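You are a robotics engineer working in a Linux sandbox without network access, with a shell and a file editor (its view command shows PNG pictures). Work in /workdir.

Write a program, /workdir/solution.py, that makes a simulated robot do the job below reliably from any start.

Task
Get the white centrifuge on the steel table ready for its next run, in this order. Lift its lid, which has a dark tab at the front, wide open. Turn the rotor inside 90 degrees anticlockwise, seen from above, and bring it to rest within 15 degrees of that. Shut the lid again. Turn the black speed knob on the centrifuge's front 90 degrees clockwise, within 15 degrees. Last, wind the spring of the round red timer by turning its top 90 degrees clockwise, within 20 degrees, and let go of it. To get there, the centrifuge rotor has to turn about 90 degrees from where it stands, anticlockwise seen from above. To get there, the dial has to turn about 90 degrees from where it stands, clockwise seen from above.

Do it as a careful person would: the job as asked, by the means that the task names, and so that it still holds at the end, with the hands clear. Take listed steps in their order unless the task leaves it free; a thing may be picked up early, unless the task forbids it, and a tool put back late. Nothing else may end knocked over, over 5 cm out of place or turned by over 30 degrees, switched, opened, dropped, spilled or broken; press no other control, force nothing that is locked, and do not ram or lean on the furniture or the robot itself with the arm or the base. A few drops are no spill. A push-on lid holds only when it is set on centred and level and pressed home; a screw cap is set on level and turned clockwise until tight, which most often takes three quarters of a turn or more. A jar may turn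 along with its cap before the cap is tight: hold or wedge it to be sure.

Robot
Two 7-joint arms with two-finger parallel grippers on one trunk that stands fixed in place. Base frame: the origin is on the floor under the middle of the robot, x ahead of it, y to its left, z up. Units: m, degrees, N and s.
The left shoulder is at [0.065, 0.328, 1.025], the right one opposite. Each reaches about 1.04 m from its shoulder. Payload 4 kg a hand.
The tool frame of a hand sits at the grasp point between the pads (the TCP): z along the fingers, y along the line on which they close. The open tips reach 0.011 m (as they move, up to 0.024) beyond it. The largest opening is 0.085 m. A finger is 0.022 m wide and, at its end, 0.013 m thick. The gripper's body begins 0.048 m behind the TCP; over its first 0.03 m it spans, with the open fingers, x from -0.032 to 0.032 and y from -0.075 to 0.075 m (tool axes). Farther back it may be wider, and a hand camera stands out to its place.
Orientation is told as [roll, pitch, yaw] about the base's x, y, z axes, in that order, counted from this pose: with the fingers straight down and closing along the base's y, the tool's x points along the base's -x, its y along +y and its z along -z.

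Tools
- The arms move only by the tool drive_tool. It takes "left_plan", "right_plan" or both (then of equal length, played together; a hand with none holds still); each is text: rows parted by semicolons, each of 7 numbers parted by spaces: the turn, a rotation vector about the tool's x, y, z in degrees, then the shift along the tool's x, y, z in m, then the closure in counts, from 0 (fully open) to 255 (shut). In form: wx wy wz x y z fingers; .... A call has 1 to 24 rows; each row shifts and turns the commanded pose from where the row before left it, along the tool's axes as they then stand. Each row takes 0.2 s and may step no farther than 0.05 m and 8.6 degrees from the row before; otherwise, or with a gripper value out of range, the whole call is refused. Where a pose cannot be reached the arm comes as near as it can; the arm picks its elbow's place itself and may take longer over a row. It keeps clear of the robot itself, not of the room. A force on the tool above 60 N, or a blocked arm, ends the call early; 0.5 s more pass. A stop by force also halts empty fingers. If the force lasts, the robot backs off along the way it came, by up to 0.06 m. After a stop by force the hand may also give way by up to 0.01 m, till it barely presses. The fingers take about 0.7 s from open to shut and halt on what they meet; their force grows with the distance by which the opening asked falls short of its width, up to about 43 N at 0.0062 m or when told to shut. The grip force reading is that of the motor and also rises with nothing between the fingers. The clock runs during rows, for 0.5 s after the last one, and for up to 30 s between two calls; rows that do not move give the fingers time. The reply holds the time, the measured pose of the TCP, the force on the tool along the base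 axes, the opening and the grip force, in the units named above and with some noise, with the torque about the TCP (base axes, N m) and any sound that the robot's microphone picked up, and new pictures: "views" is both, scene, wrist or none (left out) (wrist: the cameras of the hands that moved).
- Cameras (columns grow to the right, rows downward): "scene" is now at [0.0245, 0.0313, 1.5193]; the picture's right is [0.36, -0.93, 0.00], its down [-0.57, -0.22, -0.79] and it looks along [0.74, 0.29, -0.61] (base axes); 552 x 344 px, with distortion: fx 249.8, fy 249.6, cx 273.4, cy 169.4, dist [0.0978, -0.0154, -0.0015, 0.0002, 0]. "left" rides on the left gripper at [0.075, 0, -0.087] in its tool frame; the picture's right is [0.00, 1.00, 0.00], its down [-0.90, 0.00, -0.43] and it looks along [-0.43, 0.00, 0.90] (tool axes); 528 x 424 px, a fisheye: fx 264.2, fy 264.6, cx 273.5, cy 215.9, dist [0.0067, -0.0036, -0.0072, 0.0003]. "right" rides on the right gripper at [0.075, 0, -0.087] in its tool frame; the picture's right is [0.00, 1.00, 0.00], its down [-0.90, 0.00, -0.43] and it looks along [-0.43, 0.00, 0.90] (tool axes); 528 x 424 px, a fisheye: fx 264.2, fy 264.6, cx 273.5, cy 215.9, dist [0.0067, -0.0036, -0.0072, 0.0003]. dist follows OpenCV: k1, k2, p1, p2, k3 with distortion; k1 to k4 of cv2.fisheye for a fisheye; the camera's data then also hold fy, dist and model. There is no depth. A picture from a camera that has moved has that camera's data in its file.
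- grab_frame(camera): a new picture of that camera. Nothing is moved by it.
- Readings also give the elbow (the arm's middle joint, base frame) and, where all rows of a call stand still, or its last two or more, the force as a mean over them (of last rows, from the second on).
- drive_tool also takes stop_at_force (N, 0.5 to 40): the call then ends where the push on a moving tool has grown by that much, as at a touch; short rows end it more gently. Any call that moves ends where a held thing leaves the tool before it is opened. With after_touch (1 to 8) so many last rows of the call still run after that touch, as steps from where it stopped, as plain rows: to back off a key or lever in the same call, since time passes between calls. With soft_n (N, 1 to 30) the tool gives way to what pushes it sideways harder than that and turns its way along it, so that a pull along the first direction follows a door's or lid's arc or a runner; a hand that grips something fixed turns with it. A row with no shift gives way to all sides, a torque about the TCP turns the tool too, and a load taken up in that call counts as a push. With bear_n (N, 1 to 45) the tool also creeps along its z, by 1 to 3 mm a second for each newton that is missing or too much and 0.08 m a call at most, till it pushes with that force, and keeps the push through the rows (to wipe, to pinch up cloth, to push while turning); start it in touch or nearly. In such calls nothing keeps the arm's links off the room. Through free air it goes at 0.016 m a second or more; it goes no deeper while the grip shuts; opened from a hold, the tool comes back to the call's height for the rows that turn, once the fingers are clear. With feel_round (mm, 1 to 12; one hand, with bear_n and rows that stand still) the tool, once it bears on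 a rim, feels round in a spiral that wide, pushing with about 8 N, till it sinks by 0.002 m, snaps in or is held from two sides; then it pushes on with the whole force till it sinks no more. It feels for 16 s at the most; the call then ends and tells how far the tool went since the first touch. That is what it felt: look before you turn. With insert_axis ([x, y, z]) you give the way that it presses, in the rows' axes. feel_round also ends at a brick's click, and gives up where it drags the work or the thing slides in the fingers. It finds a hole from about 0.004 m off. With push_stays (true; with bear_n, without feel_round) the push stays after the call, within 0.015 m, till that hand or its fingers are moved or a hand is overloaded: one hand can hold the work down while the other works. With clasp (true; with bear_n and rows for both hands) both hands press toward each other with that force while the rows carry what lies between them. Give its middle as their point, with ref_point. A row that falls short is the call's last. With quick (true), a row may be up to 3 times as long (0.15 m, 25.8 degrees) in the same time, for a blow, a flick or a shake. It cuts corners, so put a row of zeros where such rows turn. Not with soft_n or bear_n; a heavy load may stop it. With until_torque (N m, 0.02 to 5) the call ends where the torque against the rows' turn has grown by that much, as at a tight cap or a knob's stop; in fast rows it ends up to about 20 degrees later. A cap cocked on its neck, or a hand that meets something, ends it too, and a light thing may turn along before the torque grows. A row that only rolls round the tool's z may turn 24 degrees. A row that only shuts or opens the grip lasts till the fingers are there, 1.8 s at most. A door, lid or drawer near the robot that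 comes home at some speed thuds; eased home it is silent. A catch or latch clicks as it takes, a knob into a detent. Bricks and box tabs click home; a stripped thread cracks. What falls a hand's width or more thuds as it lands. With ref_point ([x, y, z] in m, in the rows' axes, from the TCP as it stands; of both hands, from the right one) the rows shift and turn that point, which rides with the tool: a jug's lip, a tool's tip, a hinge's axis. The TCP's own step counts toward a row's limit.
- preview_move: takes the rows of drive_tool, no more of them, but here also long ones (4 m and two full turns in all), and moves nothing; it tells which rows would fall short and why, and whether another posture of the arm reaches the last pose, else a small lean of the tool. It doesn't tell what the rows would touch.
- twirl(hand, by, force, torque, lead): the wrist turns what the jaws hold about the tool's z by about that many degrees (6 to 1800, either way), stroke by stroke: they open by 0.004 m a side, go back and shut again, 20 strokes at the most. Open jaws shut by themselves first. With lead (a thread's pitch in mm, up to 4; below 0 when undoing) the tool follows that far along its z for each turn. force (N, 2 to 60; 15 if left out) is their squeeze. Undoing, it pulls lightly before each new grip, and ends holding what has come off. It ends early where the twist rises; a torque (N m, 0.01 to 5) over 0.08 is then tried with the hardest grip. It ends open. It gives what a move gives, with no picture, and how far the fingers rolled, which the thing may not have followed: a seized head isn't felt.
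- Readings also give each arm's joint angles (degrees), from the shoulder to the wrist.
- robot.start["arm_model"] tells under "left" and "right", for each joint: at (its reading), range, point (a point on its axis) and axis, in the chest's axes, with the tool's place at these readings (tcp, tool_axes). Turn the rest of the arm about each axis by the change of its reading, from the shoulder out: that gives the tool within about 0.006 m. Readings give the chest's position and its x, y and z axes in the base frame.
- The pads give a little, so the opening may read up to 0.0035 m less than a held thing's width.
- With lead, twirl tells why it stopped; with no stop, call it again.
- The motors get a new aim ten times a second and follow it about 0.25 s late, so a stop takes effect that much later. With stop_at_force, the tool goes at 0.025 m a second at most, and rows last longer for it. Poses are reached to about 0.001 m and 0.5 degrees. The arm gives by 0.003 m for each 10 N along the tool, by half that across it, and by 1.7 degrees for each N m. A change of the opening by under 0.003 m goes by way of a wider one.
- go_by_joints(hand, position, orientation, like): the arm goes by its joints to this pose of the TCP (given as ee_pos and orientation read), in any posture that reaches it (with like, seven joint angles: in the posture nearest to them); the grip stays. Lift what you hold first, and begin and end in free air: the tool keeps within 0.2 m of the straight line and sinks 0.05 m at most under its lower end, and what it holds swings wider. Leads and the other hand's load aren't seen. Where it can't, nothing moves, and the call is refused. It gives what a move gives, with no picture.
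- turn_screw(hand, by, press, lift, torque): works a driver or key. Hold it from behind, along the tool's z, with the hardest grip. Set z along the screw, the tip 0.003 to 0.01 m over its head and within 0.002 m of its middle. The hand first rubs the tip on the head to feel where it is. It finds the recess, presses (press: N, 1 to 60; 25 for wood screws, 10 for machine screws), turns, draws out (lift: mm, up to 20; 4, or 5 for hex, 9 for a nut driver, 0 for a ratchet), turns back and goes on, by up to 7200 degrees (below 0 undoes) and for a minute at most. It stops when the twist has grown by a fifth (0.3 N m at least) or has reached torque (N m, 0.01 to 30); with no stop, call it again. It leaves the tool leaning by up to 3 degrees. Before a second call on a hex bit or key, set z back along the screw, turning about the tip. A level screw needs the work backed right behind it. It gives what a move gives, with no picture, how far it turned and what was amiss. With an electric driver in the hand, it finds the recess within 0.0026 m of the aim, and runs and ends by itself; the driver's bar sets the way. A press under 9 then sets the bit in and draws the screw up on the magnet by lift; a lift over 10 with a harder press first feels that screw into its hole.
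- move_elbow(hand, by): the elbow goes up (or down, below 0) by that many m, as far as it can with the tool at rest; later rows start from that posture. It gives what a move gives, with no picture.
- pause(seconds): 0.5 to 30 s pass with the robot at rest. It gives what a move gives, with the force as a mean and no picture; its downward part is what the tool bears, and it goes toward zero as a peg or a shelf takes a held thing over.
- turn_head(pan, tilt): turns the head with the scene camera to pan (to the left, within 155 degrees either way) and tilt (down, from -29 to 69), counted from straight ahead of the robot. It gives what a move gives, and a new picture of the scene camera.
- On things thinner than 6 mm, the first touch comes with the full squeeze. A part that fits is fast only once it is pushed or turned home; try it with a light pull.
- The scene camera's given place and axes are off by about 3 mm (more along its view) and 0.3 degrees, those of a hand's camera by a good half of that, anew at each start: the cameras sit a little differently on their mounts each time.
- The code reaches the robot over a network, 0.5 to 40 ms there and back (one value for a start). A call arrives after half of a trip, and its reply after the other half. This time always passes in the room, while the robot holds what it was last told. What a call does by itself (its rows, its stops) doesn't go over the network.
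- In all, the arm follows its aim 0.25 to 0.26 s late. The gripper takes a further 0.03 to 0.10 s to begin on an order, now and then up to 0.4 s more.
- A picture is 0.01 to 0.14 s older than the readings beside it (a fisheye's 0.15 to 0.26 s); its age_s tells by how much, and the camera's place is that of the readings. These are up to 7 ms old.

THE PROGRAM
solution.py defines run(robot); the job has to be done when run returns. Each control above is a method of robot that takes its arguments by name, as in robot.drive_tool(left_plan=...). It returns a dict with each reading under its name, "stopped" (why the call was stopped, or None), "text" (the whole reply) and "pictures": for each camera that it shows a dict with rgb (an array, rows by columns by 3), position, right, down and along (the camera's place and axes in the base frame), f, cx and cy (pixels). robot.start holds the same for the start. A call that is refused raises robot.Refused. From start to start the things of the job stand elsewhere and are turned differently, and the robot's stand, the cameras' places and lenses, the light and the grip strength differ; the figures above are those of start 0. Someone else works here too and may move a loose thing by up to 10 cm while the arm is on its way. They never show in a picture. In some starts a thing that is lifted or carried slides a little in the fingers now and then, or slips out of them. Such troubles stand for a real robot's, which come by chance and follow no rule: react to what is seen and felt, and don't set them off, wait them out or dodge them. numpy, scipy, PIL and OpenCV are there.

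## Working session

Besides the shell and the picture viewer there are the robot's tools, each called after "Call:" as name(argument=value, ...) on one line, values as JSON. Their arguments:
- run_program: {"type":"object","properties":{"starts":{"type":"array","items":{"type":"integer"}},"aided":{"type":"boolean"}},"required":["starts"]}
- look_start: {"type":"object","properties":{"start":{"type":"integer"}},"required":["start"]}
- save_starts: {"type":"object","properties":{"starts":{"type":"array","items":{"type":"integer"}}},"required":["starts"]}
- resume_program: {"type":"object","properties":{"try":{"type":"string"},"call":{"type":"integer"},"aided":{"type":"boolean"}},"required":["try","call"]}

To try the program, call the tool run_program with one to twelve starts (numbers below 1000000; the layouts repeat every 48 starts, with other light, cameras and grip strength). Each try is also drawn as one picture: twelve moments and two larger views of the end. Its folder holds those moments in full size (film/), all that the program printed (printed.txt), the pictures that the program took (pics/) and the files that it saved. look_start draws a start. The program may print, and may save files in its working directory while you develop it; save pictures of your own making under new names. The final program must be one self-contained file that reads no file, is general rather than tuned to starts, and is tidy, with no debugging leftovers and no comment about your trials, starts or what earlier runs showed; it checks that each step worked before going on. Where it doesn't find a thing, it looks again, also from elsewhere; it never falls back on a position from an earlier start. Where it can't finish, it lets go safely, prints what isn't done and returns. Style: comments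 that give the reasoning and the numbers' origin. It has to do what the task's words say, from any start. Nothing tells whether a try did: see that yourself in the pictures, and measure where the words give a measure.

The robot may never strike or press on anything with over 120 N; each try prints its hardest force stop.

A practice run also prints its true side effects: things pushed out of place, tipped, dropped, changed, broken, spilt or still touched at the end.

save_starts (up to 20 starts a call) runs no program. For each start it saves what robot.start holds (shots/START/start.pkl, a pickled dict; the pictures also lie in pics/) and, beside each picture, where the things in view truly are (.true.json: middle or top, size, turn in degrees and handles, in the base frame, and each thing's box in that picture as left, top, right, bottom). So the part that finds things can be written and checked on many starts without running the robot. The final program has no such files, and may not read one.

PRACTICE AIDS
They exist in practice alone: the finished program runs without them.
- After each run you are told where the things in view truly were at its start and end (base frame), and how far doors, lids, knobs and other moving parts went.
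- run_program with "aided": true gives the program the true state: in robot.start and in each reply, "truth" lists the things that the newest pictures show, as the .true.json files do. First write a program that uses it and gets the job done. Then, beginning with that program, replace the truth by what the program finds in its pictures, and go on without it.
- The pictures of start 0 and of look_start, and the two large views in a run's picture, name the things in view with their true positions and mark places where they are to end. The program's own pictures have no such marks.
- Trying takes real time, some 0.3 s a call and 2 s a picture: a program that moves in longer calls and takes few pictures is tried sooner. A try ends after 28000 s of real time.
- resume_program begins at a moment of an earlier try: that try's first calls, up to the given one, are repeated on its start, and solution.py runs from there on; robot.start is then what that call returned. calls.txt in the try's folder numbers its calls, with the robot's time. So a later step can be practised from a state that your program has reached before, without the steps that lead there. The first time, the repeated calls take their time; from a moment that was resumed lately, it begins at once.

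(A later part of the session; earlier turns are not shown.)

```bash
cd /workdir/dev; ls -la; wc -l p*_*.py dbg.py stub.py; cat p1_geom.py p2_model.py
```

```text
total 140
drwxr-xr-x 2 agent agent  4096 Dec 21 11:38 .
drwxr-xr-x 7 agent agent  4096 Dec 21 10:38 ..
-rw-r--r-- 1 agent agent  1293 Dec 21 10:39 cam.py
-rw-r--r-- 1 agent agent  2959 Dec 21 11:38 dbg.py
-rw-r--r-- 1 agent agent   186 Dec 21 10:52 dry.py
-rw-r--r-- 1 agent agent  1032 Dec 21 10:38 e1.py
-rw-r--r-- 1 agent agent   769 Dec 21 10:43 e2.py
-rw-r--r-- 1 agent agent  1469 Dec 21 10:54 e3.py
-rw-r--r-- 1 agent agent  1545 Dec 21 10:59 e4.py
-rw-r--r-- 1 agent agent  3619 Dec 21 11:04 e5.py
-rw-r--r-- 1 agent agent  1216 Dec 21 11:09 e6.py
-rw-r--r-- 1 agent agent  1783 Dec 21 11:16 e7.py
-rw-r--r-- 1 agent agent   480 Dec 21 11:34 e8.py
-rw-r--r-- 1 agent agent  4024 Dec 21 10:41 lib0.py
-rwxr-xr-x 1 agent agent   274 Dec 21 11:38 log.sh
-rwxr-xr-x 1 agent agent    73 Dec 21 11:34 mk.sh
-rw-r--r-- 1 agent agent  1936 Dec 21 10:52 mock.py
-rw-r--r-- 1 agent agent   659 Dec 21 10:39 mont.py
-rw-r--r-- 1 agent agent  4571 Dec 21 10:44 old_room.py
-rw-r--r-- 1 agent agent  1958 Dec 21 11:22 p1_geom.py
-rw-r--r-- 1 agent agent  5963 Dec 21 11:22 p2_model.py
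-rw-r--r-- 1 agent agent  3218 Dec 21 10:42 p3_arm.py
-rw-r--r-- 1 agent agent 12623 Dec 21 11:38 p4_move.py
-rw-r--r-- 1 agent agent 13150 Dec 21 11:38 p6_steps.py
-rw-r--r-- 1 agent agent  1526 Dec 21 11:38 stub.py
-rw-r--r-- 1 agent agent  1617 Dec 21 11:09 t5.py
-rw-r--r-- 1 agent agent   738 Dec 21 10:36 truth.py
   69 p1_geom.py
  117 p2_model.py
   57 p3_arm.py
  259 p4_move.py
  286 p6_steps.py
   45 dbg.py
   39 stub.py
  872 total
import functools
import itertools

import cv2
import numpy as np
from scipy import ndimage, optimize
from scipy.spatial.transform import Rotation

X, Y, Z = np.eye(3)


class Trouble(Exception):
    """A step that cannot be carried on as planned."""


# ---------------------------------------------------------------- geometry

TOOL_DOWN = np.diag([-1.0, 1.0, -1.0])  # the tool's axes at orientation [0, 0, 0]


def unit(v):
    v = np.asarray(v, float)
    return v / np.linalg.norm(v, axis=-1, keepdims=True)


def pose(axes=np.eye(3), place=(0, 0, 0)):
    m = np.eye(4)
    m[:3, :3], m[:3, 3] = axes, place
    return m


def shift(by):
    return pose(place=by)


def turn(axis, degrees, through=(0, 0, 0)):
    """The turn about an axis through a point, as a 4 x 4 matrix."""
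    r = Rotation.from_rotvec(unit(axis) * np.radians(degrees)).as_matrix()
    return pose(r, np.asarray(through) - r @ np.asarray(through, float))


def apply(m, points):
    return np.asarray(points, float) @ m[:3, :3].T + m[:3, 3]


def tool_pose(place, fingers, camera_side):
    """The tool with its z along `fingers` and its x (the camera's side) toward `camera_side`."""
    z = unit(fingers)
    x = unit(camera_side - z * (z @ camera_side))
    return pose(np.column_stack([x, np.cross(z, x), z]), place)


def back(tool, by):
    """The tool drawn back along its fingers."""
    return tool @ shift([0, 0, -by])


def steps(a, b, metres, degrees):
    """Poses on the straight way from a (left out) to b, no farther apart than given."""
    w = Rotation.from_matrix(a[:3, :3].T @ b[:3, :3]).as_rotvec()
    d = b[:3, 3] - a[:3, 3]
    n = max(1, int(np.ceil(max(np.linalg.norm(d) / metres, np.degrees(np.linalg.norm(w)) / degrees) - 1e-6)))
    return [pose(a[:3, :3] @ Rotation.from_rotvec(w * k / n).as_matrix(), a[:3, 3] + d * k / n)
            for k in range(1, n + 1)]


def wrap(angle, period=360.0):
    return (angle + period / 2) % period - period / 2


# ---------------------------------------------------------------- sizes
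# The centrifuge's frame: origin on the table under its middle, x to the right of someone who
# faces it, y toward its back, z up. The sizes are those of the machine and of the timer, measured
# in close hand-camera pictures.

BODY = np.array([0.120, 0.143, 0.164])   # half width, half depth, height of the rim
LID_TOP = 0.190
HINGE = np.array([0.0, 0.137, 0.164])
LID_OPEN = 100.0                         # the hinge's stop, degrees
TAB_LOW, TAB_HIGH = np.array([-0.035, -0.157, 0.168]), np.array([0.035, -0.143, 0.174])
KNOB = np.array([0.030, -0.158, 0.032])  # the middle of the knob's face
KNOB_RADIUS = 0.0115
WELL = np.array([0.083, 0.105])         # half width and half depth of the rotor's well
ROTOR_TOP, NUT_TOP, NUT_RADIUS = 0.120, 0.132, 0.012
TIMER_RADIUS, TIMER_TOP = 0.033, 0.062

# Room to keep out of, as boxes in that frame: the table, the wall behind it, and the part of the
# bench that the balance (case, then keypad) and the glassware beyond it take up.
KEEP_OUT = [([-0.25, -0.30, -0.90], [1.60, 0.35, 0.00]), ([-3.00, 0.31, -0.90], [3.00, 1.00, 2.00]),
            ([0.435, -0.06, 0.00], [0.68, 0.21, 0.32]), ([0.44, -0.16, 0.00], [0.665, -0.06, 0.085]),
            ([0.73, -0.25, 0.00], [1.60, 0.31, 0.20])]

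# The robot's own fixed parts in the base frame: cross beam, mast, head, the arms' feet.
TRUNK = [([-0.10, -0.47, 0.00], [0.17, 0.47, 0.75]), ([-0.10, -0.04, 0.00], [-0.02, 0.04, 1.50]),
         ([-0.12, -0.10, 1.47], [0.06, 0.10, 1.63]),
         ([0.01, 0.28, 0.00], [0.11, 0.38, 1.08]), ([0.01, -0.38, 0.00], [0.11, -0.28, 1.08])]

OPEN = 0.085


def lid_turn(degrees):
    return turn(X, -degrees, HINGE)


def tip_reach(width):
    """How far the finger tips reach beyond the TCP: they swing on 57 mm links, 11 mm when open
    and 24 mm when shut."""
    return 0.024 - 0.057 + np.sqrt(0.057 ** 2 - (width / 2 - 0.006) ** 2)


def box_skin(low, high, spacing):
    grid = [np.linspace(a, b, int(np.ceil((b - a) / spacing)) + 1) for a, b in zip(low, high)]
    points = np.stack(np.meshgrid(*grid), axis=-1).reshape(-1, 3)
    return points[(np.isclose(points, low) | np.isclose(points, high)).any(axis=1)]


def finger_boxes(width):
    """Both fingers in the tool frame, each as its end piece and the link behind it."""
    tip, half = tip_reach(width), width / 2
    one = np.array([[[-0.011, half, tip - 0.038], [0.011, half + 0.013, tip]],
                    [[-0.016, half, tip - 0.060], [0.016, min(half + 0.038, 0.075), tip - 0.036]]])
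    return [*one, *np.sort(one * [1, -1, 1], axis=1)]


@functools.lru_cache(None)
def hand_skin(width, spacing):
    """Points on the hand in the tool frame, from its data sheet and from pictures of it."""
    rest = [([-0.016, -0.075, -0.097], [0.016, 0.075, -0.034]),   # knuckles: wide at any opening
            ([-0.032, -0.043, -0.105], [0.032, 0.043, -0.048]),   # palm
            ([-0.055, -0.020, -0.123], [-0.030, 0.020, -0.086]),  # cable box
            ([0.055, -0.022, -0.125], [0.098, 0.022, -0.085]),    # camera
            ([0.030, -0.048, -0.176], [0.085, 0.048, -0.137])]    # housing behind the camera
    collar = [(0.039 * np.cos(a), 0.039 * np.sin(a), z) for a in np.arange(0, 2 * np.pi, spacing / 0.039)
              for z in (-0.105, -0.125, -0.145)]
    return np.vstack([collar] + [box_skin(*box, spacing) for box in finger_boxes(width) + rest])


def box_gap(points, low, high):
    """Distance from a box; below zero inside it."""
    d = np.abs(points - np.add(low, high) / 2) - np.subtract(high, low) / 2
    a, b, c = d[..., 0], d[..., 1], d[..., 2]
    outside = np.sqrt(np.maximum(a, 0) ** 2 + np.maximum(b, 0) ** 2 + np.maximum(c, 0) ** 2)
    return outside + np.minimum(np.maximum(np.maximum(a, b), c), 0)


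class Bench:
    """What is known of the bench: the centrifuge's frame, its lid's angle and the timer's place."""

    def __init__(self, frame):
        self.frame = frame
        self.lid = 0.0
        self.timer = None  # base frame

    def local(self, points):
        return apply(np.linalg.inv(self.frame), points)

    def gap(self, points, lid=None, without=()):
        """Distance of base-frame points from everything but the parts named in `without`."""
        p = self.local(points)
        gaps = [box_gap(p, *box) for box in KEEP_OUT]
        if "body" not in without:
            well = box_gap(p, [*-WELL, ROTOR_TOP], [*WELL, 1.0])
            gaps.append(np.maximum(box_gap(p, BODY * [-1, -1, 0], BODY), -well))
        if "nut" not in without:
            gaps.append(box_gap(p, [-NUT_RADIUS, -NUT_RADIUS, 0], [NUT_RADIUS, NUT_RADIUS, NUT_TOP]))
        if "knob" not in without:
            gaps.append(box_gap(p, KNOB - [KNOB_RADIUS, 0, KNOB_RADIUS], KNOB + [KNOB_RADIUS, 0.02, KNOB_RADIUS]))
        on_lid = apply(lid_turn(-(self.lid if lid is None else lid)), p)
        if "lid" not in without:
            gaps.append(box_gap(on_lid, BODY * [-1, -1, 1], [BODY[0], BODY[1], LID_TOP]))
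        if "tab" not in without:
            gaps.append(box_gap(on_lid, TAB_LOW, TAB_HIGH))
        if self.timer is not None and "timer" not in without:
            d = p - self.local(self.timer)
            out, up = np.hypot(d[..., 0], d[..., 1]) - TIMER_RADIUS, p[..., 2] - TIMER_TOP
            gaps.append(np.hypot(np.maximum(out, 0), np.maximum(up, 0)) + np.minimum(np.maximum(out, up), 0))
        return np.min(gaps, axis=0)


    def hand_room(self, poses, width, lid=None, without=()):
        """The least gap of the hand at these poses. The finger tips are meant to come close to
        things, so they are let off by up to 15 mm."""
        skin, poses = hand_skin(width, 0.014), np.array(poses)
        let_off = np.interp(tip_reach(width) - skin[:, 2], [0.015, 0.045], [0.015, 0.0])
        return (self.gap(skin @ poses[:, :3, :3].transpose(0, 2, 1) + poses[:, None, :3, 3], lid, without)
                + let_off).min()
```

```bash
cd /workdir/dev; cat p3_arm.py p4_move.py
```

```text
# ---------------------------------------------------------------- the arms

class Arm:
    """Kinematics of one arm in the base frame, for many joint vectors (radians) at once."""

    def __init__(self, start, side):
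        model = start["arm_model"][side]
        chest = pose(np.array(start["chest axes"]).T, start["chest position"])
        self.at = np.radians(model["at"])
        self.low, self.high = np.radians(model["range"]).T
        self.points = apply(chest, model["point"])
        self.axes = unit(model["axis"]) @ chest[:3, :3].T
        axes = Rotation.from_matrix(np.array(model["tool_axes"]).T).as_matrix()
        self.tool = chest @ pose(axes, model["tcp"])
        self.cross = np.array([np.cross(np.eye(3), a) for a in self.axes])
        self.shoulder = self.points[1]

    def chain(self, q):
        """The joints' points and axes, and the tool's pose."""
        n = len(q)
        r, t = np.tile(np.eye(3), (n, 1, 1)), np.zeros((n, 3))
        points, axes = np.empty((n, 7, 3)), np.empty((n, 7, 3))
        for j, k in enumerate(self.cross):
            points[:, j], axes[:, j] = r @ self.points[j] + t, r @ self.axes[j]
            a = (q[:, j] - self.at[j])[:, None, None]
            r = r @ (np.eye(3) + np.sin(a) * k + (1 - np.cos(a)) * (k @ k))
            t = points[:, j] - r @ self.points[j]
        tool = np.tile(np.eye(4), (n, 1, 1))
        tool[:, :3, :3], tool[:, :3, 3] = r @ self.tool[:3, :3], r @ self.tool[:3, 3] + t
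        return points, axes, tool

    def solve(self, q, target, rounds, spare=np.radians(6)):
        """Damped least squares from q to the target poses. Gives the joints and whether they arrive."""
        for k in range(rounds + 1):
            points, axes, tool = self.chain(q)
            twist = Rotation.from_matrix(target[..., :3, :3] @ tool[:, :3, :3].transpose(0, 2, 1),
                                         ).as_rotvec()
            error = np.hstack([target[..., :3, 3] - tool[:, :3, 3], 0.3 * twist])
            if k == rounds:
                return q, np.linalg.norm(error, axis=1) < 0.002
            jt = np.concatenate([np.cross(axes, tool[:, None, :3, 3] - points), 0.3 * axes], axis=2)
            step = (jt @ np.linalg.solve(jt.transpose(0, 2, 1) @ jt + 2e-4 * np.eye(6), error[..., None]))[..., 0]
            step *= np.minimum(1, 0.5 / (np.abs(step).max(axis=1, keepdims=True) + 1e-9))
            q = np.clip(q + step, self.low + spare, self.high - spare)

    def links(self, points, tool):
        """Balls (centres, radii) over the arm from the middle of the upper arm to the flange."""
        elbow, wrist = points[:, 3], points[:, 5]
        flange = tool[:, :3, 3] - 0.16 * tool[:, :3, 2]
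        balls = [(self.shoulder + (elbow - self.shoulder) * s, r) for s, r in
                 ((0.3, 0.06), (0.5, 0.052), (0.7, 0.058), (0.85, 0.066), (1.0, 0.072))]
        balls += [(elbow + (wrist - elbow) * s, r) for s, r in
                  ((0.2, 0.064), (0.4, 0.052), (0.6, 0.048), (0.8, 0.054), (1.0, 0.058))]
        balls += [(wrist + (flange - wrist) * s, r) for s, r in ((0.33, 0.054), (0.66, 0.046), (1.0, 0.044))]
        return np.stack([b[0] for b in balls], axis=1), np.array([b[1] for b in balls])


def find_route(start, goal, free, low, high, rng):
    """Corners of a joint-space path on which free(q) holds (RRT-Connect, then shortened), or None."""
    def line(a, b):
        return np.linspace(a, b, int(np.abs(b - a).max() / 0.04) + 2)

    def grow(tree, toward):
        near = int(np.argmin(np.linalg.norm(np.array([node[-1] for node in tree]) - toward, axis=1)))
        way = line(tree[near][-1], toward)
        ok = free(way)
        reached = len(way) - 1 if ok.all() else int(np.argmin(ok)) // 2
        if reached:
            tree.append(tree[near] + [way[reached]])
        return reached > 0, ok.all()

    if free(line(start, goal)).all():
        return [start, goal]
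    trees = [[start]], [[goal]]
    for k in range(400):
        a, b = trees[k % 2], trees[1 - k % 2]
        sample = start + (goal - start) * rng.uniform() + rng.normal(0, 0.3 + k / 200, 7)
        if grow(a, np.clip(sample, low, high))[0] and grow(b, a[-1][-1])[1]:
            break
    else:
        return None
    path = np.array(trees[0][-1] + trees[1][-1][-2::-1])
    for _ in range(30):
        along = np.r_[0, np.cumsum(np.linalg.norm(np.diff(path, axis=0), axis=1))]
        s, t = np.sort(rng.uniform(0, along[-1], 2))
        a, b = (np.array([np.interp(v, along, joint) for joint in path.T]) for v in (s, t))
        if free(line(a, b)).all():
            path = np.vstack([path[along < s], a, b, path[along > t]])
    corners = [0]
    while corners[-1] < len(path) - 1:
        i = corners[-1]
        corners.append(next(j for j in range(len(path) - 1, i, -1)
                            if j == i + 1 or free(line(path[i], path[j])).all()))
    return list(path[corners])


class Hand:
    """One arm with its gripper and camera. Poses are in the base frame."""

    def __init__(self, rig, side):
        self.rig, self.side = rig, side
        self.arm = Arm(rig.robot.start, side)
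        self.aim = self.pose()  # the commanded pose, from which the rows count
        self.width = OPEN
        self.home = self.joints()

    def read(self, name):
        return np.array(self.rig.reply[f"{self.side}_{name}"], float)

    def joints(self):
        return np.radians(self.read("joint angles"))

    def pose(self):
        return pose(Rotation.from_euler("xyz", self.read("orientation"), degrees=True).as_matrix() @ TOOL_DOWN,
                    self.read("ee_pos"))

    def other(self):
        return next(h for h in self.rig.hands if h is not self)

    def balls(self, q):
        """Balls over the links and, generously, over the hand."""
        points, _, tool = self.arm.chain(q)
        centres, radii = self.arm.links(points, tool)
        hand = np.array([[0, 0, -0.03], [0.03, 0, -0.11]]) @ tool[:, :3, :3].transpose(0, 2, 1) + tool[:, None, :3, 3]
        return np.concatenate([centres, hand], axis=1), np.r_[radii, 0.08, 0.08], tool

    def gaps(self, q, lid=None):
        """For each joint vector: the room that the links have, the room to the other arm, and the
        tool's pose."""
        centres, radii, tool = self.balls(q)
        room = (self.rig.bench.gap(centres[:, :-2], lid) - radii[:-2]).min(axis=1)
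        for box in TRUNK:
            room = np.minimum(room, (box_gap(centres[:, 2:], *box) - radii[2:]).min(axis=1))
        folded = np.linalg.norm(centres[:, -2:, None] - centres[:, None, :4], axis=-1) - radii[-2:, None] - radii[:4]
        theirs, their_radii, _ = self.other().balls(self.other().joints()[None])
        apart = np.linalg.norm(centres[:, :, None] - theirs[0], axis=-1) - radii[:, None] - their_radii
        return np.minimum(room, folded.min(axis=(1, 2))), apart.min(axis=(1, 2)), tool

    def drive(self, targets, width=None, speed=0.12, spin=35.0, rest=0, **options):
        """Go through the poses on straight lines (m/s, degrees/s), then stand for `rest` rows.
        Gives True if it arrived, and False if a stop that `options` asked for ended it."""
        self.width = self.width if width is None else width
        fingers = int(round(255 * (1 - self.width / OPEN)))
        way = [self.aim]
        for target in [targets] if isinstance(targets, np.ndarray) else targets:
            way += steps(way[-1], target, 0.2 * speed, 0.2 * spin)
        way += way[-1:] * rest
        for i in range(0, len(way) - 1, 24):
            part, rows = way[i:i + 25], []
            for a, b in zip(part, part[1:]):
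                d = np.linalg.inv(a) @ b
                w = np.degrees(Rotation.from_matrix(d[:3, :3]).as_rotvec())
                rows.append("%.3f %.3f %.3f %.5f %.5f %.5f %d" % (*w, *d[:3, 3], fingers))
            reply = self.rig.call("drive_tool", views="none", **{self.side + "_plan": "; ".join(rows)}, **options)
            self.aim = part[-1]
            if reply["stopped"] or "out of reach" in reply["text"]:
                self.aim = self.pose()
                if reply["stopped"] and options and "passed its limit" not in reply["stopped"]:
                    return False
                raise Trouble(reply["stopped"] or f"the {self.side} arm fell short")
        return True

    def grip(self, width):
        self.drive(self.aim, width)

    def holds(self):
        """Whether something keeps the fingers from closing as far as they were told to."""
        return self.read("grip_width") > self.width + 0.0025

    def look(self):
        self.rig.call("pause", seconds=0.5)  # a fisheye's picture is up to 0.26 s old
        return self.rig.look(self.side)

    def route(self, goal):
        """A joint path to the goal that keeps 25 mm of room, or as much as its ends have."""
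        skin = hand_skin(self.width, 0.03)

        def room(q):
            links, apart, tool = self.gaps(q)
            points = skin @ tool[:, :3, :3].transpose(0, 2, 1) + tool[:, None, :3, 3]
            # The timer may be moved at any time, so the hand travels above its height.
            hand = np.minimum(self.rig.bench.gap(points), self.rig.bench.local(points)[..., 2] - TIMER_TOP + 0.005)
            return np.min([links, apart - 0.03, hand.min(axis=1)], axis=0)

        start = self.joints()
        ends = room(np.array([start, goal]))
        if ends[1] < 0.005:
            return None

        def free(q):
            # The room asked for grows from what an end has to 25 mm within 0.3 rad of that end.
            need = [e - 0.003 + 0.08 * np.abs(q - end).max(axis=1) for e, end in zip(ends, (start, goal))]
            return room(q) > np.minimum(np.minimum(*need), 0.025)

        return find_route(start, goal, free, self.arm.low + 0.15, self.arm.high - 0.15, self.rig.rng)

    def follow(self, path):
        """Follow a joint path in hops so short that go_by_joints has no other way to take."""
        for a, b in zip(path, path[1:]):
            for q in np.linspace(a, b, int(np.abs(b - a).max() / np.radians(40)) + 2)[1:]:
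                self.hop(q)

    def hop(self, q):
        target = self.arm.chain(q[None])[2][0]
        angles = Rotation.from_matrix(target[:3, :3] @ TOOL_DOWN).as_euler("xyz", degrees=True)
        try:
            reply = self.rig.call("go_by_joints", hand=self.side, position=target[:3, 3].tolist(),
                                  orientation=angles.tolist(), like=np.degrees(q).tolist())
        except self.rig.robot.Refused:
            self.drive(list(self.arm.chain(np.linspace(self.joints(), q, 9)[1:])[2]))
            return
        self.aim = self.pose() if reply["stopped"] else target
        if reply["stopped"]:
            raise Trouble(reply["stopped"])

    def postures(self, way, lids):
        """(cost, posture at the first pose, whether the other arm is in the way) for the postures from
        which the arm can follow the whole way, cheapest first. Cheap are: room at the joints' ends
        and round the links, little joint motion on the way, and a short trip from where it is."""
        arm, now = self.arm, self.joints()
        seeds = np.vstack([now, now + self.rig.rng.normal(0, 0.5, (15, 7)),
                           self.rig.rng.uniform(arm.low, arm.high, (150, 7))])
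        first, ok = arm.solve(np.clip(seeds, arm.low, arm.high), way[0], 20, np.radians(15))
        first = q = first[ok]
        least = np.full((len(q), 4), np.inf)
        for target, lid in zip(way, lids):
            if not len(q):
                return []
            before = q
            q, ok = arm.solve(q, target, 4)
            spare, jump = np.minimum(q - arm.low, arm.high - q).min(axis=1), np.abs(q - before).max(axis=1)
            room, apart, _ = self.gaps(q, lid)
            least = np.minimum(least, np.column_stack([spare, -jump, room, apart]))
            ok &= (room > 0.004) & (jump < 0.8)
            first, q, least = first[ok], q[ok], least[ok]
        spare, steady, room, apart = least.T
        crowded = apart < 0.09
        cost = (6 * np.maximum(0.45 - spare, 0) + 25 * np.maximum(0.06 - room, 0) - 1.5 * steady
                + 0.25 * np.linalg.norm(first - now, axis=1) + 0.3 * crowded)
        return [(cost[i], first[i], crowded[i]) for i in np.argsort(cost)]

    def park(self):
        """Take the hand out to the robot's side, fingers down, clear of the bench and of the view."""
        out = np.sign(self.arm.shoulder[1])
        spots = [shift([x, out * 0.62, 1.18]) @ turn(Z, out * yaw) @ pose(TOOL_DOWN)
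                 for x in (0.18, 0.30) for yaw in (0, 45, 90)]
        options = [Option([spot], 0) for spot in spots if self.rig.bench.hand_room([spot], OPEN) > 0.08]
        for _, _, _, postures in self.rig.choose(options, [self]):
            path = self.route(postures[0][1])
            if path:
                return self.follow(path)


class Option:
    """One way to do a step: the poses that the tool goes through (base frame), the lid's angle at
    each, what it costs by itself, and whatever else the step wants to remember about it."""

    def __init__(self, poses, cost, lids=None, **details):
        self.way, self.lids, self.cost = [poses[0]], [lids[0] if lids else None], cost
        for k, target in enumerate(poses[1:], 1):
            more = steps(self.way[-1], target, 0.06, 15.0)
            self.way += more
            self.lids += [lids[k] if lids else None] * len(more)
        self.__dict__.update(details)


class Rig:
    """The robot with its newest reply, its hands and what it knows of the bench."""

    def __init__(self, robot):
        self.robot, self.reply = robot, robot.start
        self.rng = np.random.default_rng(0)
        self.bench = None
        self.hands = [Hand(self, "left"), Hand(self, "right")]

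    def call(self, name, **arguments):
        reply = getattr(self.robot, name)(**arguments)
        self.reply = {**self.reply, **reply}
        return reply

    def look(self, camera):
        reply = self.call("grab_frame", camera=camera)
        return Picture(reply["pictures"][camera], next((h for h in self.hands if h.side == camera), None))

    def choose(self, options, hands=None):
        """Plans (cost, hand, option, postures) for the options that an arm can follow, best first."""
        queue = []
        for option, hand in itertools.product(options, hands or self.hands):
            # The wrist lies 0.31 m behind the TCP, and can be 0.25 to 0.735 m from the shoulder.
            span = np.linalg.norm([m[:3, 3] - 0.31 * m[:3, 2] - hand.arm.shoulder for m in option.way], axis=1)
            if span.min() > 0.265 and span.max() < 0.722:
                strain = 20 * max(0.33 - span.min(), 0) + 20 * max(span.max() - 0.68, 0)
                queue.append((option.cost + strain, hand, option))
        plans = []
        for tried, (cost, hand, option) in enumerate(sorted(queue, key=lambda entry: entry[0])[:120]):
            if plans and (tried >= 24 or cost > min(plan[0] for plan in plans) - 0.5):
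                break
            found = hand.postures(option.way, option.lids)
            if found:
                plans.append((cost + found[0][0], hand, option, found[:3]))
        return sorted(plans, key=lambda plan: plan[0])

    def begin(self, options, what, hands=None):
        """Choose among the options and bring that hand to the first pose. Gives (hand, option)."""
        for _, hand, option, postures in self.choose(options, hands)[:4]:
            for _, goal, crowded in postures:
                if crowded:
                    hand.other().park()
                path = hand.route(goal)
                if path:
                    hand.follow(path)
                    hand.drive(option.way[0])
                    return hand, option
        raise Trouble(f"no arm has a clear way to {what}")
```

```bash
cd /workdir/dev; cat p6_steps.py
```

```text
# ---------------------------------------------------------------- the lid

TAB_WIDTH = TAB_HIGH[0] - TAB_LOW[0]
SQUEEZE = 0.007  # the opening asked falls this short of a thing's width: about the full grip force


def tab_pose(lid, pitch):
    """The tool (centrifuge's frame) pinching the tab across its width, with the fingers pitched up
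    from level. No arm reaches far enough to swing round with the lid, so the tab pivots between
    the pads. The pads' nearest corner stays 1.5 mm off the lid's front, and their middle at least
    6 mm, as a pivot would keep it. Seen along the lid, steep fingers need more lap over the tab."""
    slant = np.radians(pitch + lid)
    fingers = np.array([0, np.cos(slant), np.sin(slant)])
    off = max(0.0015 + 0.011 * abs(fingers[2]) + 0.010 * max(-fingers[1], 0), 0.006)
    lap = np.interp(pitch + lid, [-45, 70, 110], [-0.0015, 0.0, 0.002])
    tip = np.array([0, TAB_HIGH[1] - off, (TAB_LOW[2] + TAB_HIGH[2]) / 2 + lap])
    return lid_turn(lid) @ tool_pose(tip - tip_reach(TAB_WIDTH) * fingers, fingers, np.cross(X, fingers))


def lid_options(bench, first, last):
    """Ways to swing the lid. The less the tab has to pivot, the better it stays in the pads."""
    lids, options = np.linspace(first, last, 21), []
    for shut, wide, early in itertools.product((-25, -35, -45), (-30, -15, -2, 10, 20), (False, True)):
        middle = max(wide - 10, -25) if early else (shut + wide) / 2
        pitches = np.interp(lids, [0, 35, LID_OPEN], [shut, middle, wide])
        arc = [tab_pose(*angles) for angles in zip(lids, pitches)]
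        poses = [bench.frame @ m for m in [back(arc[0], 0.09), *arc, back(arc[-1], 0.09)]]
        options.append(Option(poses, 0.05 * (wide - shut) + 0.01 * middle, [first, *lids, last], arc=arc, pitch=shut))
    return options


def feel_lid(hand, bench, pitch):
    """A hand camera sits some mm off its given place, too much for a 6 mm tab. A light touch of
    the open finger tips on the lid's top and one on its front, beside the tab, take that out."""
    axes = tab_pose(0, pitch)[:3, :3]
    for edge, spot, way in ((-0.011, [0, -BODY[1] + 0.02, LID_TOP], -Z), (0.011, [0, -BODY[1], 0.178], Y)):
        corner = np.array([edge, 0, tip_reach(OPEN)])
        far, near, beyond = (bench.frame @ pose(axes, spot + way * d - axes @ corner) for d in (-0.04, -0.01, 0.012))
        hand.drive([far, near])
        if hand.drive(beyond, speed=0.006, stop_at_force=2.5):
            raise Trouble("the lid is not felt where it is seen")
        bench.frame = bench.frame @ shift(way * ((bench.local(apply(hand.pose(), corner)) - spot) @ way))
        hand.drive(far)


def swing_lid(hand, bench, option):
    """Pinch the tab and carry it along the arc."""
    hand.drive(bench.frame @ back(option.arc[0], 0.03))
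    if not hand.drive(bench.frame @ option.arc[0], stop_at_force=10):
        raise Trouble("the fingers met something on their way to the tab")
    hand.grip(TAB_WIDTH - SQUEEZE)
    if not hand.holds():
        raise Trouble("the fingers missed the tab")
    if hand.read("gripper_force") > 33:  # about 27 N holds the lid and still lets the tab pivot smoothly
        hand.grip(TAB_WIDTH - SQUEEZE * 27 / hand.read("gripper_force"))
    # The grip has drawn the hand onto the tab's middle, which tells where that is.
    bench.frame = bench.frame @ shift(X * bench.local(hand.pose()[:3, 3])[0])
    arc = [bench.frame @ m for m in option.arc]
    try:
        hand.drive(arc, speed=0.09)
    except Trouble:
        if not hand.holds():
            raise
        # Let go half way, the lid would fall. So go on with care, or else take it back.
        here = np.argmin([np.linalg.norm(m[:3, 3] - hand.aim[:3, 3]) for m in arc])
        if not hand.drive(arc[here:], speed=0.025, stop_at_force=25):
            here = np.argmin([np.linalg.norm(m[:3, 3] - hand.aim[:3, 3]) for m in arc])
            hand.drive(arc[here:0:-1], speed=0.05)
            hand.drive(arc[0], speed=0.01)
            raise


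def leave_lid(hand, bench, wanted):
    hand.grip(OPEN)
    hand.drive(back(hand.aim, 0.09))
    seen = lid_angle(hand.look(), bench)
    if seen is None or abs(seen - wanted) > 4:
        raise Trouble(f"the lid is not seen at {wanted:.0f} degrees")
    bench.lid = wanted


def open_lid(rig):
    bench = rig.bench
    hand, option = rig.begin(lid_options(bench, 0, LID_OPEN - 2), "the lid's tab")
    frame = fit_machine(hand.look(), bench.frame)
    if frame is None or np.linalg.norm(frame[:3, 3] - bench.frame[:3, 3]) > 0.03:
        raise Trouble("the centrifuge is not where it was seen")
    bench.frame = frame
    feel_lid(hand, bench, option.pitch)
    swing_lid(hand, bench, option)  # the last 2 degrees it leans back by itself
    leave_lid(hand, bench, LID_OPEN)


def shut_lid(rig):
    bench = rig.bench
    hand, option = rig.begin(lid_options(bench, LID_OPEN, 4), "the lid's tab")
    seen = lid_angle(hand.look(), bench)
    if seen is None or abs(seen - LID_OPEN) > 4:
        raise Trouble("the open lid is not where it was left")
    swing_lid(hand, bench, option)
    # Eased home: the last 20 mm go slowly, until the rim pushes back.
    hand.drive([bench.frame @ tab_pose(lid, option.pitch) for lid in (0, -2)], speed=0.01, stop_at_force=5)
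    leave_lid(hand, bench, 0)


# ---------------------------------------------------------------- the three round parts

STROKE = 32.0  # short enough for any reach, and told apart from no turn on a rotor with 8 holes


class RoundPart:
    """Something to be pinched and turned about its axis. Its frame has z along the axis, toward the
    hand, and its origin on the plane that the finger tips have to stay off. A hold is (tilt of the
    fingers from the axis, direction of that lean, +1 for the camera on the side away from the
    axis); the pads are parallel to the axis in all of them."""
    press = 0

    def __init__(self, rig):
        self.rig, self.bench = rig, rig.bench
        self.turned = 0.0  # anticlockwise, seen from the hand

    def grasp(self, hold, angle=0.0):
        tilt, lean, side = hold
        t = np.radians(tilt)
        fingers, outward = -np.array([np.sin(t), 0, np.cos(t)]), np.array([np.cos(t), 0, -np.sin(t)])
        # The pads' lowest corner is 3 mm off the plane, placed so that they cover most of the part.
        corner = np.array([np.interp(tilt, [0, 45, 90], [0.011, 0.002, -0.007]), 0, 0.003])
        place = corner - 0.011 * outward - tip_reach(2 * self.radius) * fingers
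        return self.frame() @ turn(Z, lean + angle) @ tool_pose(place, fingers, side * outward)

    def lookout(self, hold):
        return back(self.grasp(hold), 0.08)

    def sweep(self, hold, by=STROKE):
        """From the lookout in to the part, round with it, and out again."""
        arc = [self.grasp(hold, a) for a in np.linspace(-by / 2, by / 2, 5)]
        return [self.lookout(hold), back(arc[0], 0.04), *arc, back(arc[-1], 0.04), self.lookout(hold)]

    def room(self, way):
        return self.bench.hand_room(way, self.opening, without=self.touches)

    def options(self, way_of):
        """The holds for which way_of(hold) leaves the hand 5 mm of room; 18 mm is ample."""
        options = []
        for hold in itertools.product(self.tilts, self.leans, self.sides):
            way = way_of(hold)
            room = self.room(way)
            if room > 0.005:
                options.append(Option(way, 150 * max(0.018 - room, 0) + self.cost(*hold), hold=hold))
        return options

    def take(self, hand, grasp):
        hand.drive(back(grasp, 0.04))
        if not hand.drive(grasp, stop_at_force=8):
            raise Trouble(f"the fingers met something on their way to the {self.name}")
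        hand.grip(2 * self.radius - SQUEEZE)
        if not hand.holds():
            raise Trouble(f"the fingers missed the {self.name}")

    def stroke(self, hand, hold, by):
        _, _, first, *arc, after, lookout = self.sweep(hold, by)
        posture = hand.joints()
        self.take(hand, first)
        bear = {}
        if self.press:
            bear = dict(bear_n=self.press, insert_axis=(hand.aim[:3, :3].T @ -Z).tolist())
            arc = [hand.aim] * 5 + arc  # a second for the push to build up
        hand.drive(arc, spin=20, rest=3, **bear)  # the rows at rest bring the part to a stand
        hand.grip(self.opening)
        hand.drive(after)
        hand.aim = hand.pose()  # bearing down has shifted the commanded pose by an untold amount
        hand.drive(lookout)
        if np.abs(hand.joints() - posture).max() > 0.25:  # the elbow wanders from stroke to stroke
            hand.follow([hand.joints(), posture])

    def turn(self):
        hand = None
        for _ in range(10):
            if hand is None:
                hand, option = self.rig.begin(self.options(self.sweep), f"the {self.name}")
                hand.grip(self.opening)
                marks = self.marks(hand.look())
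            way = self.sweep(option.hold)
            if np.linalg.norm(way[0][:3, 3] - option.way[0][:3, 3]) > 0.02 or self.room(way) < 0.002:
                hand = None  # the timer has been moved
                continue
            left = self.goal - self.turned
            by = left / np.ceil(abs(left) / STROKE)
            self.stroke(hand, option.hold, by)
            before, marks = marks, self.marks(hand.look())
            self.turned += self.turn_between(before, marks, by)
            if abs(self.goal - self.turned) < 5:
                hand.grip(OPEN)
                return
        raise Trouble(f"the {self.name} has turned by {abs(self.turned):.0f} degrees")


class Rotor(RoundPart):
    """Turned by the nut on its hub."""
    name, goal, radius, opening, touches = "rotor", 90.0, NUT_RADIUS, 0.045, ("nut",)
    tilts, leans, sides = (0, 12, 22, 30, 36), range(0, 360, 20), (1, -1)

    def frame(self):
        return self.bench.frame @ shift([0, 0, ROTOR_TOP])

    def cost(self, tilt, lean, side):
        return 0.02 * tilt


class Knob(RoundPart):
    """It sits too low for a level hand, so the fingers come from above, the camera outside."""
    name, goal, radius, opening, touches = "speed knob", -90.0, KNOB_RADIUS, 0.040, ("knob",)
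    tilts, leans, sides = (40, 47, 53, 58, 62, 65), range(-32, 33, 8), (-1,)

    def frame(self):
        return self.bench.frame @ pose(np.column_stack([Z, X * -1, -Y]), [KNOB[0], -BODY[1], KNOB[2]])

    def cost(self, tilt, lean, side):
        return 0.02 * tilt


class Timer(RoundPart):
    """It stands loose, and its own weight does not keep its base from turning along with the top;
    pressed on the table with 10 N it stays. It runs back as it ticks, hence 2 degrees to spare."""
    name, goal, radius, opening, touches = "timer", -92.0, 0.031, OPEN, ("timer",)
    tilts, leans, sides = (0, 15, 30, 45, 58, 70), range(0, 360, 20), (1, -1)
    press = 10

    def frame(self):
        return shift(self.bench.timer + [0, 0, 0.038])

    def lookout(self, hold):
        return shift([0, 0, 0.045]) @ back(self.grasp(hold), 0.05)

    def cost(self, tilt, lean, side):
        return 0.02 * abs(tilt - 25) + (side < 0)

    def slide(self, place):
        """Slide it over the table; it is never lifted, so it cannot fall."""
        def way_of(hold):
            there, grasp = shift(place - self.bench.timer), self.grasp(hold)
            return [self.lookout(hold), back(grasp, 0.04), grasp, there @ grasp, there @ back(grasp, 0.04),
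                    there @ self.lookout(hold)]

        hand, option = self.rig.begin(self.options(way_of), "the timer")
        hand.grip(OPEN)
        self.marks(hand.look())
        _, _, grasp, end, *out = way = way_of(option.hold)
        if np.linalg.norm(grasp[:3, 3] - self.bench.timer) > 0.2 or self.room(way) < 0.002:
            raise Trouble("the timer has been moved")
        self.take(hand, grasp)
        hand.drive(end, speed=0.04)
        hand.grip(OPEN)
        hand.drive(out)
        self.bench.timer = place
        self.marks(hand.look())


def clear_knob(rig, knob, timer):
    """If the timer leaves no hand room at the knob, slide it to the nearest place where it does."""
    bench, place = rig.bench, rig.bench.timer
    if rig.choose(knob.options(knob.sweep)):
        return
    try:
        bench.timer = None
        plans = rig.choose(knob.options(knob.sweep))
        if not plans:
            raise Trouble("no arm reaches the speed knob")
        way = knob.sweep(plans[0][2].hold)
        enough = min(knob.room(way) - 0.001, 0.015)
        for far, angle in itertools.product((0.04, 0.06, 0.08, 0.10, 0.13), range(0, 360, 30)):
            aside = bench.timer = place + far * apply(bench.frame @ turn(Z, angle), X) - far * bench.frame[:3, 3]
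            # In front of the machine, 25 mm from it, and 10 mm inside the table's edge.
            if -0.257 < bench.local(aside)[1] < -0.2 and knob.room(way) > enough:
                break
    finally:
        bench.timer = place
    timer.slide(aside)


def go_home(rig):
    for hand in rig.hands:
        if np.abs(hand.joints() - hand.home).max() > 0.1:
            hand.follow(hand.route(hand.home) or [])
```

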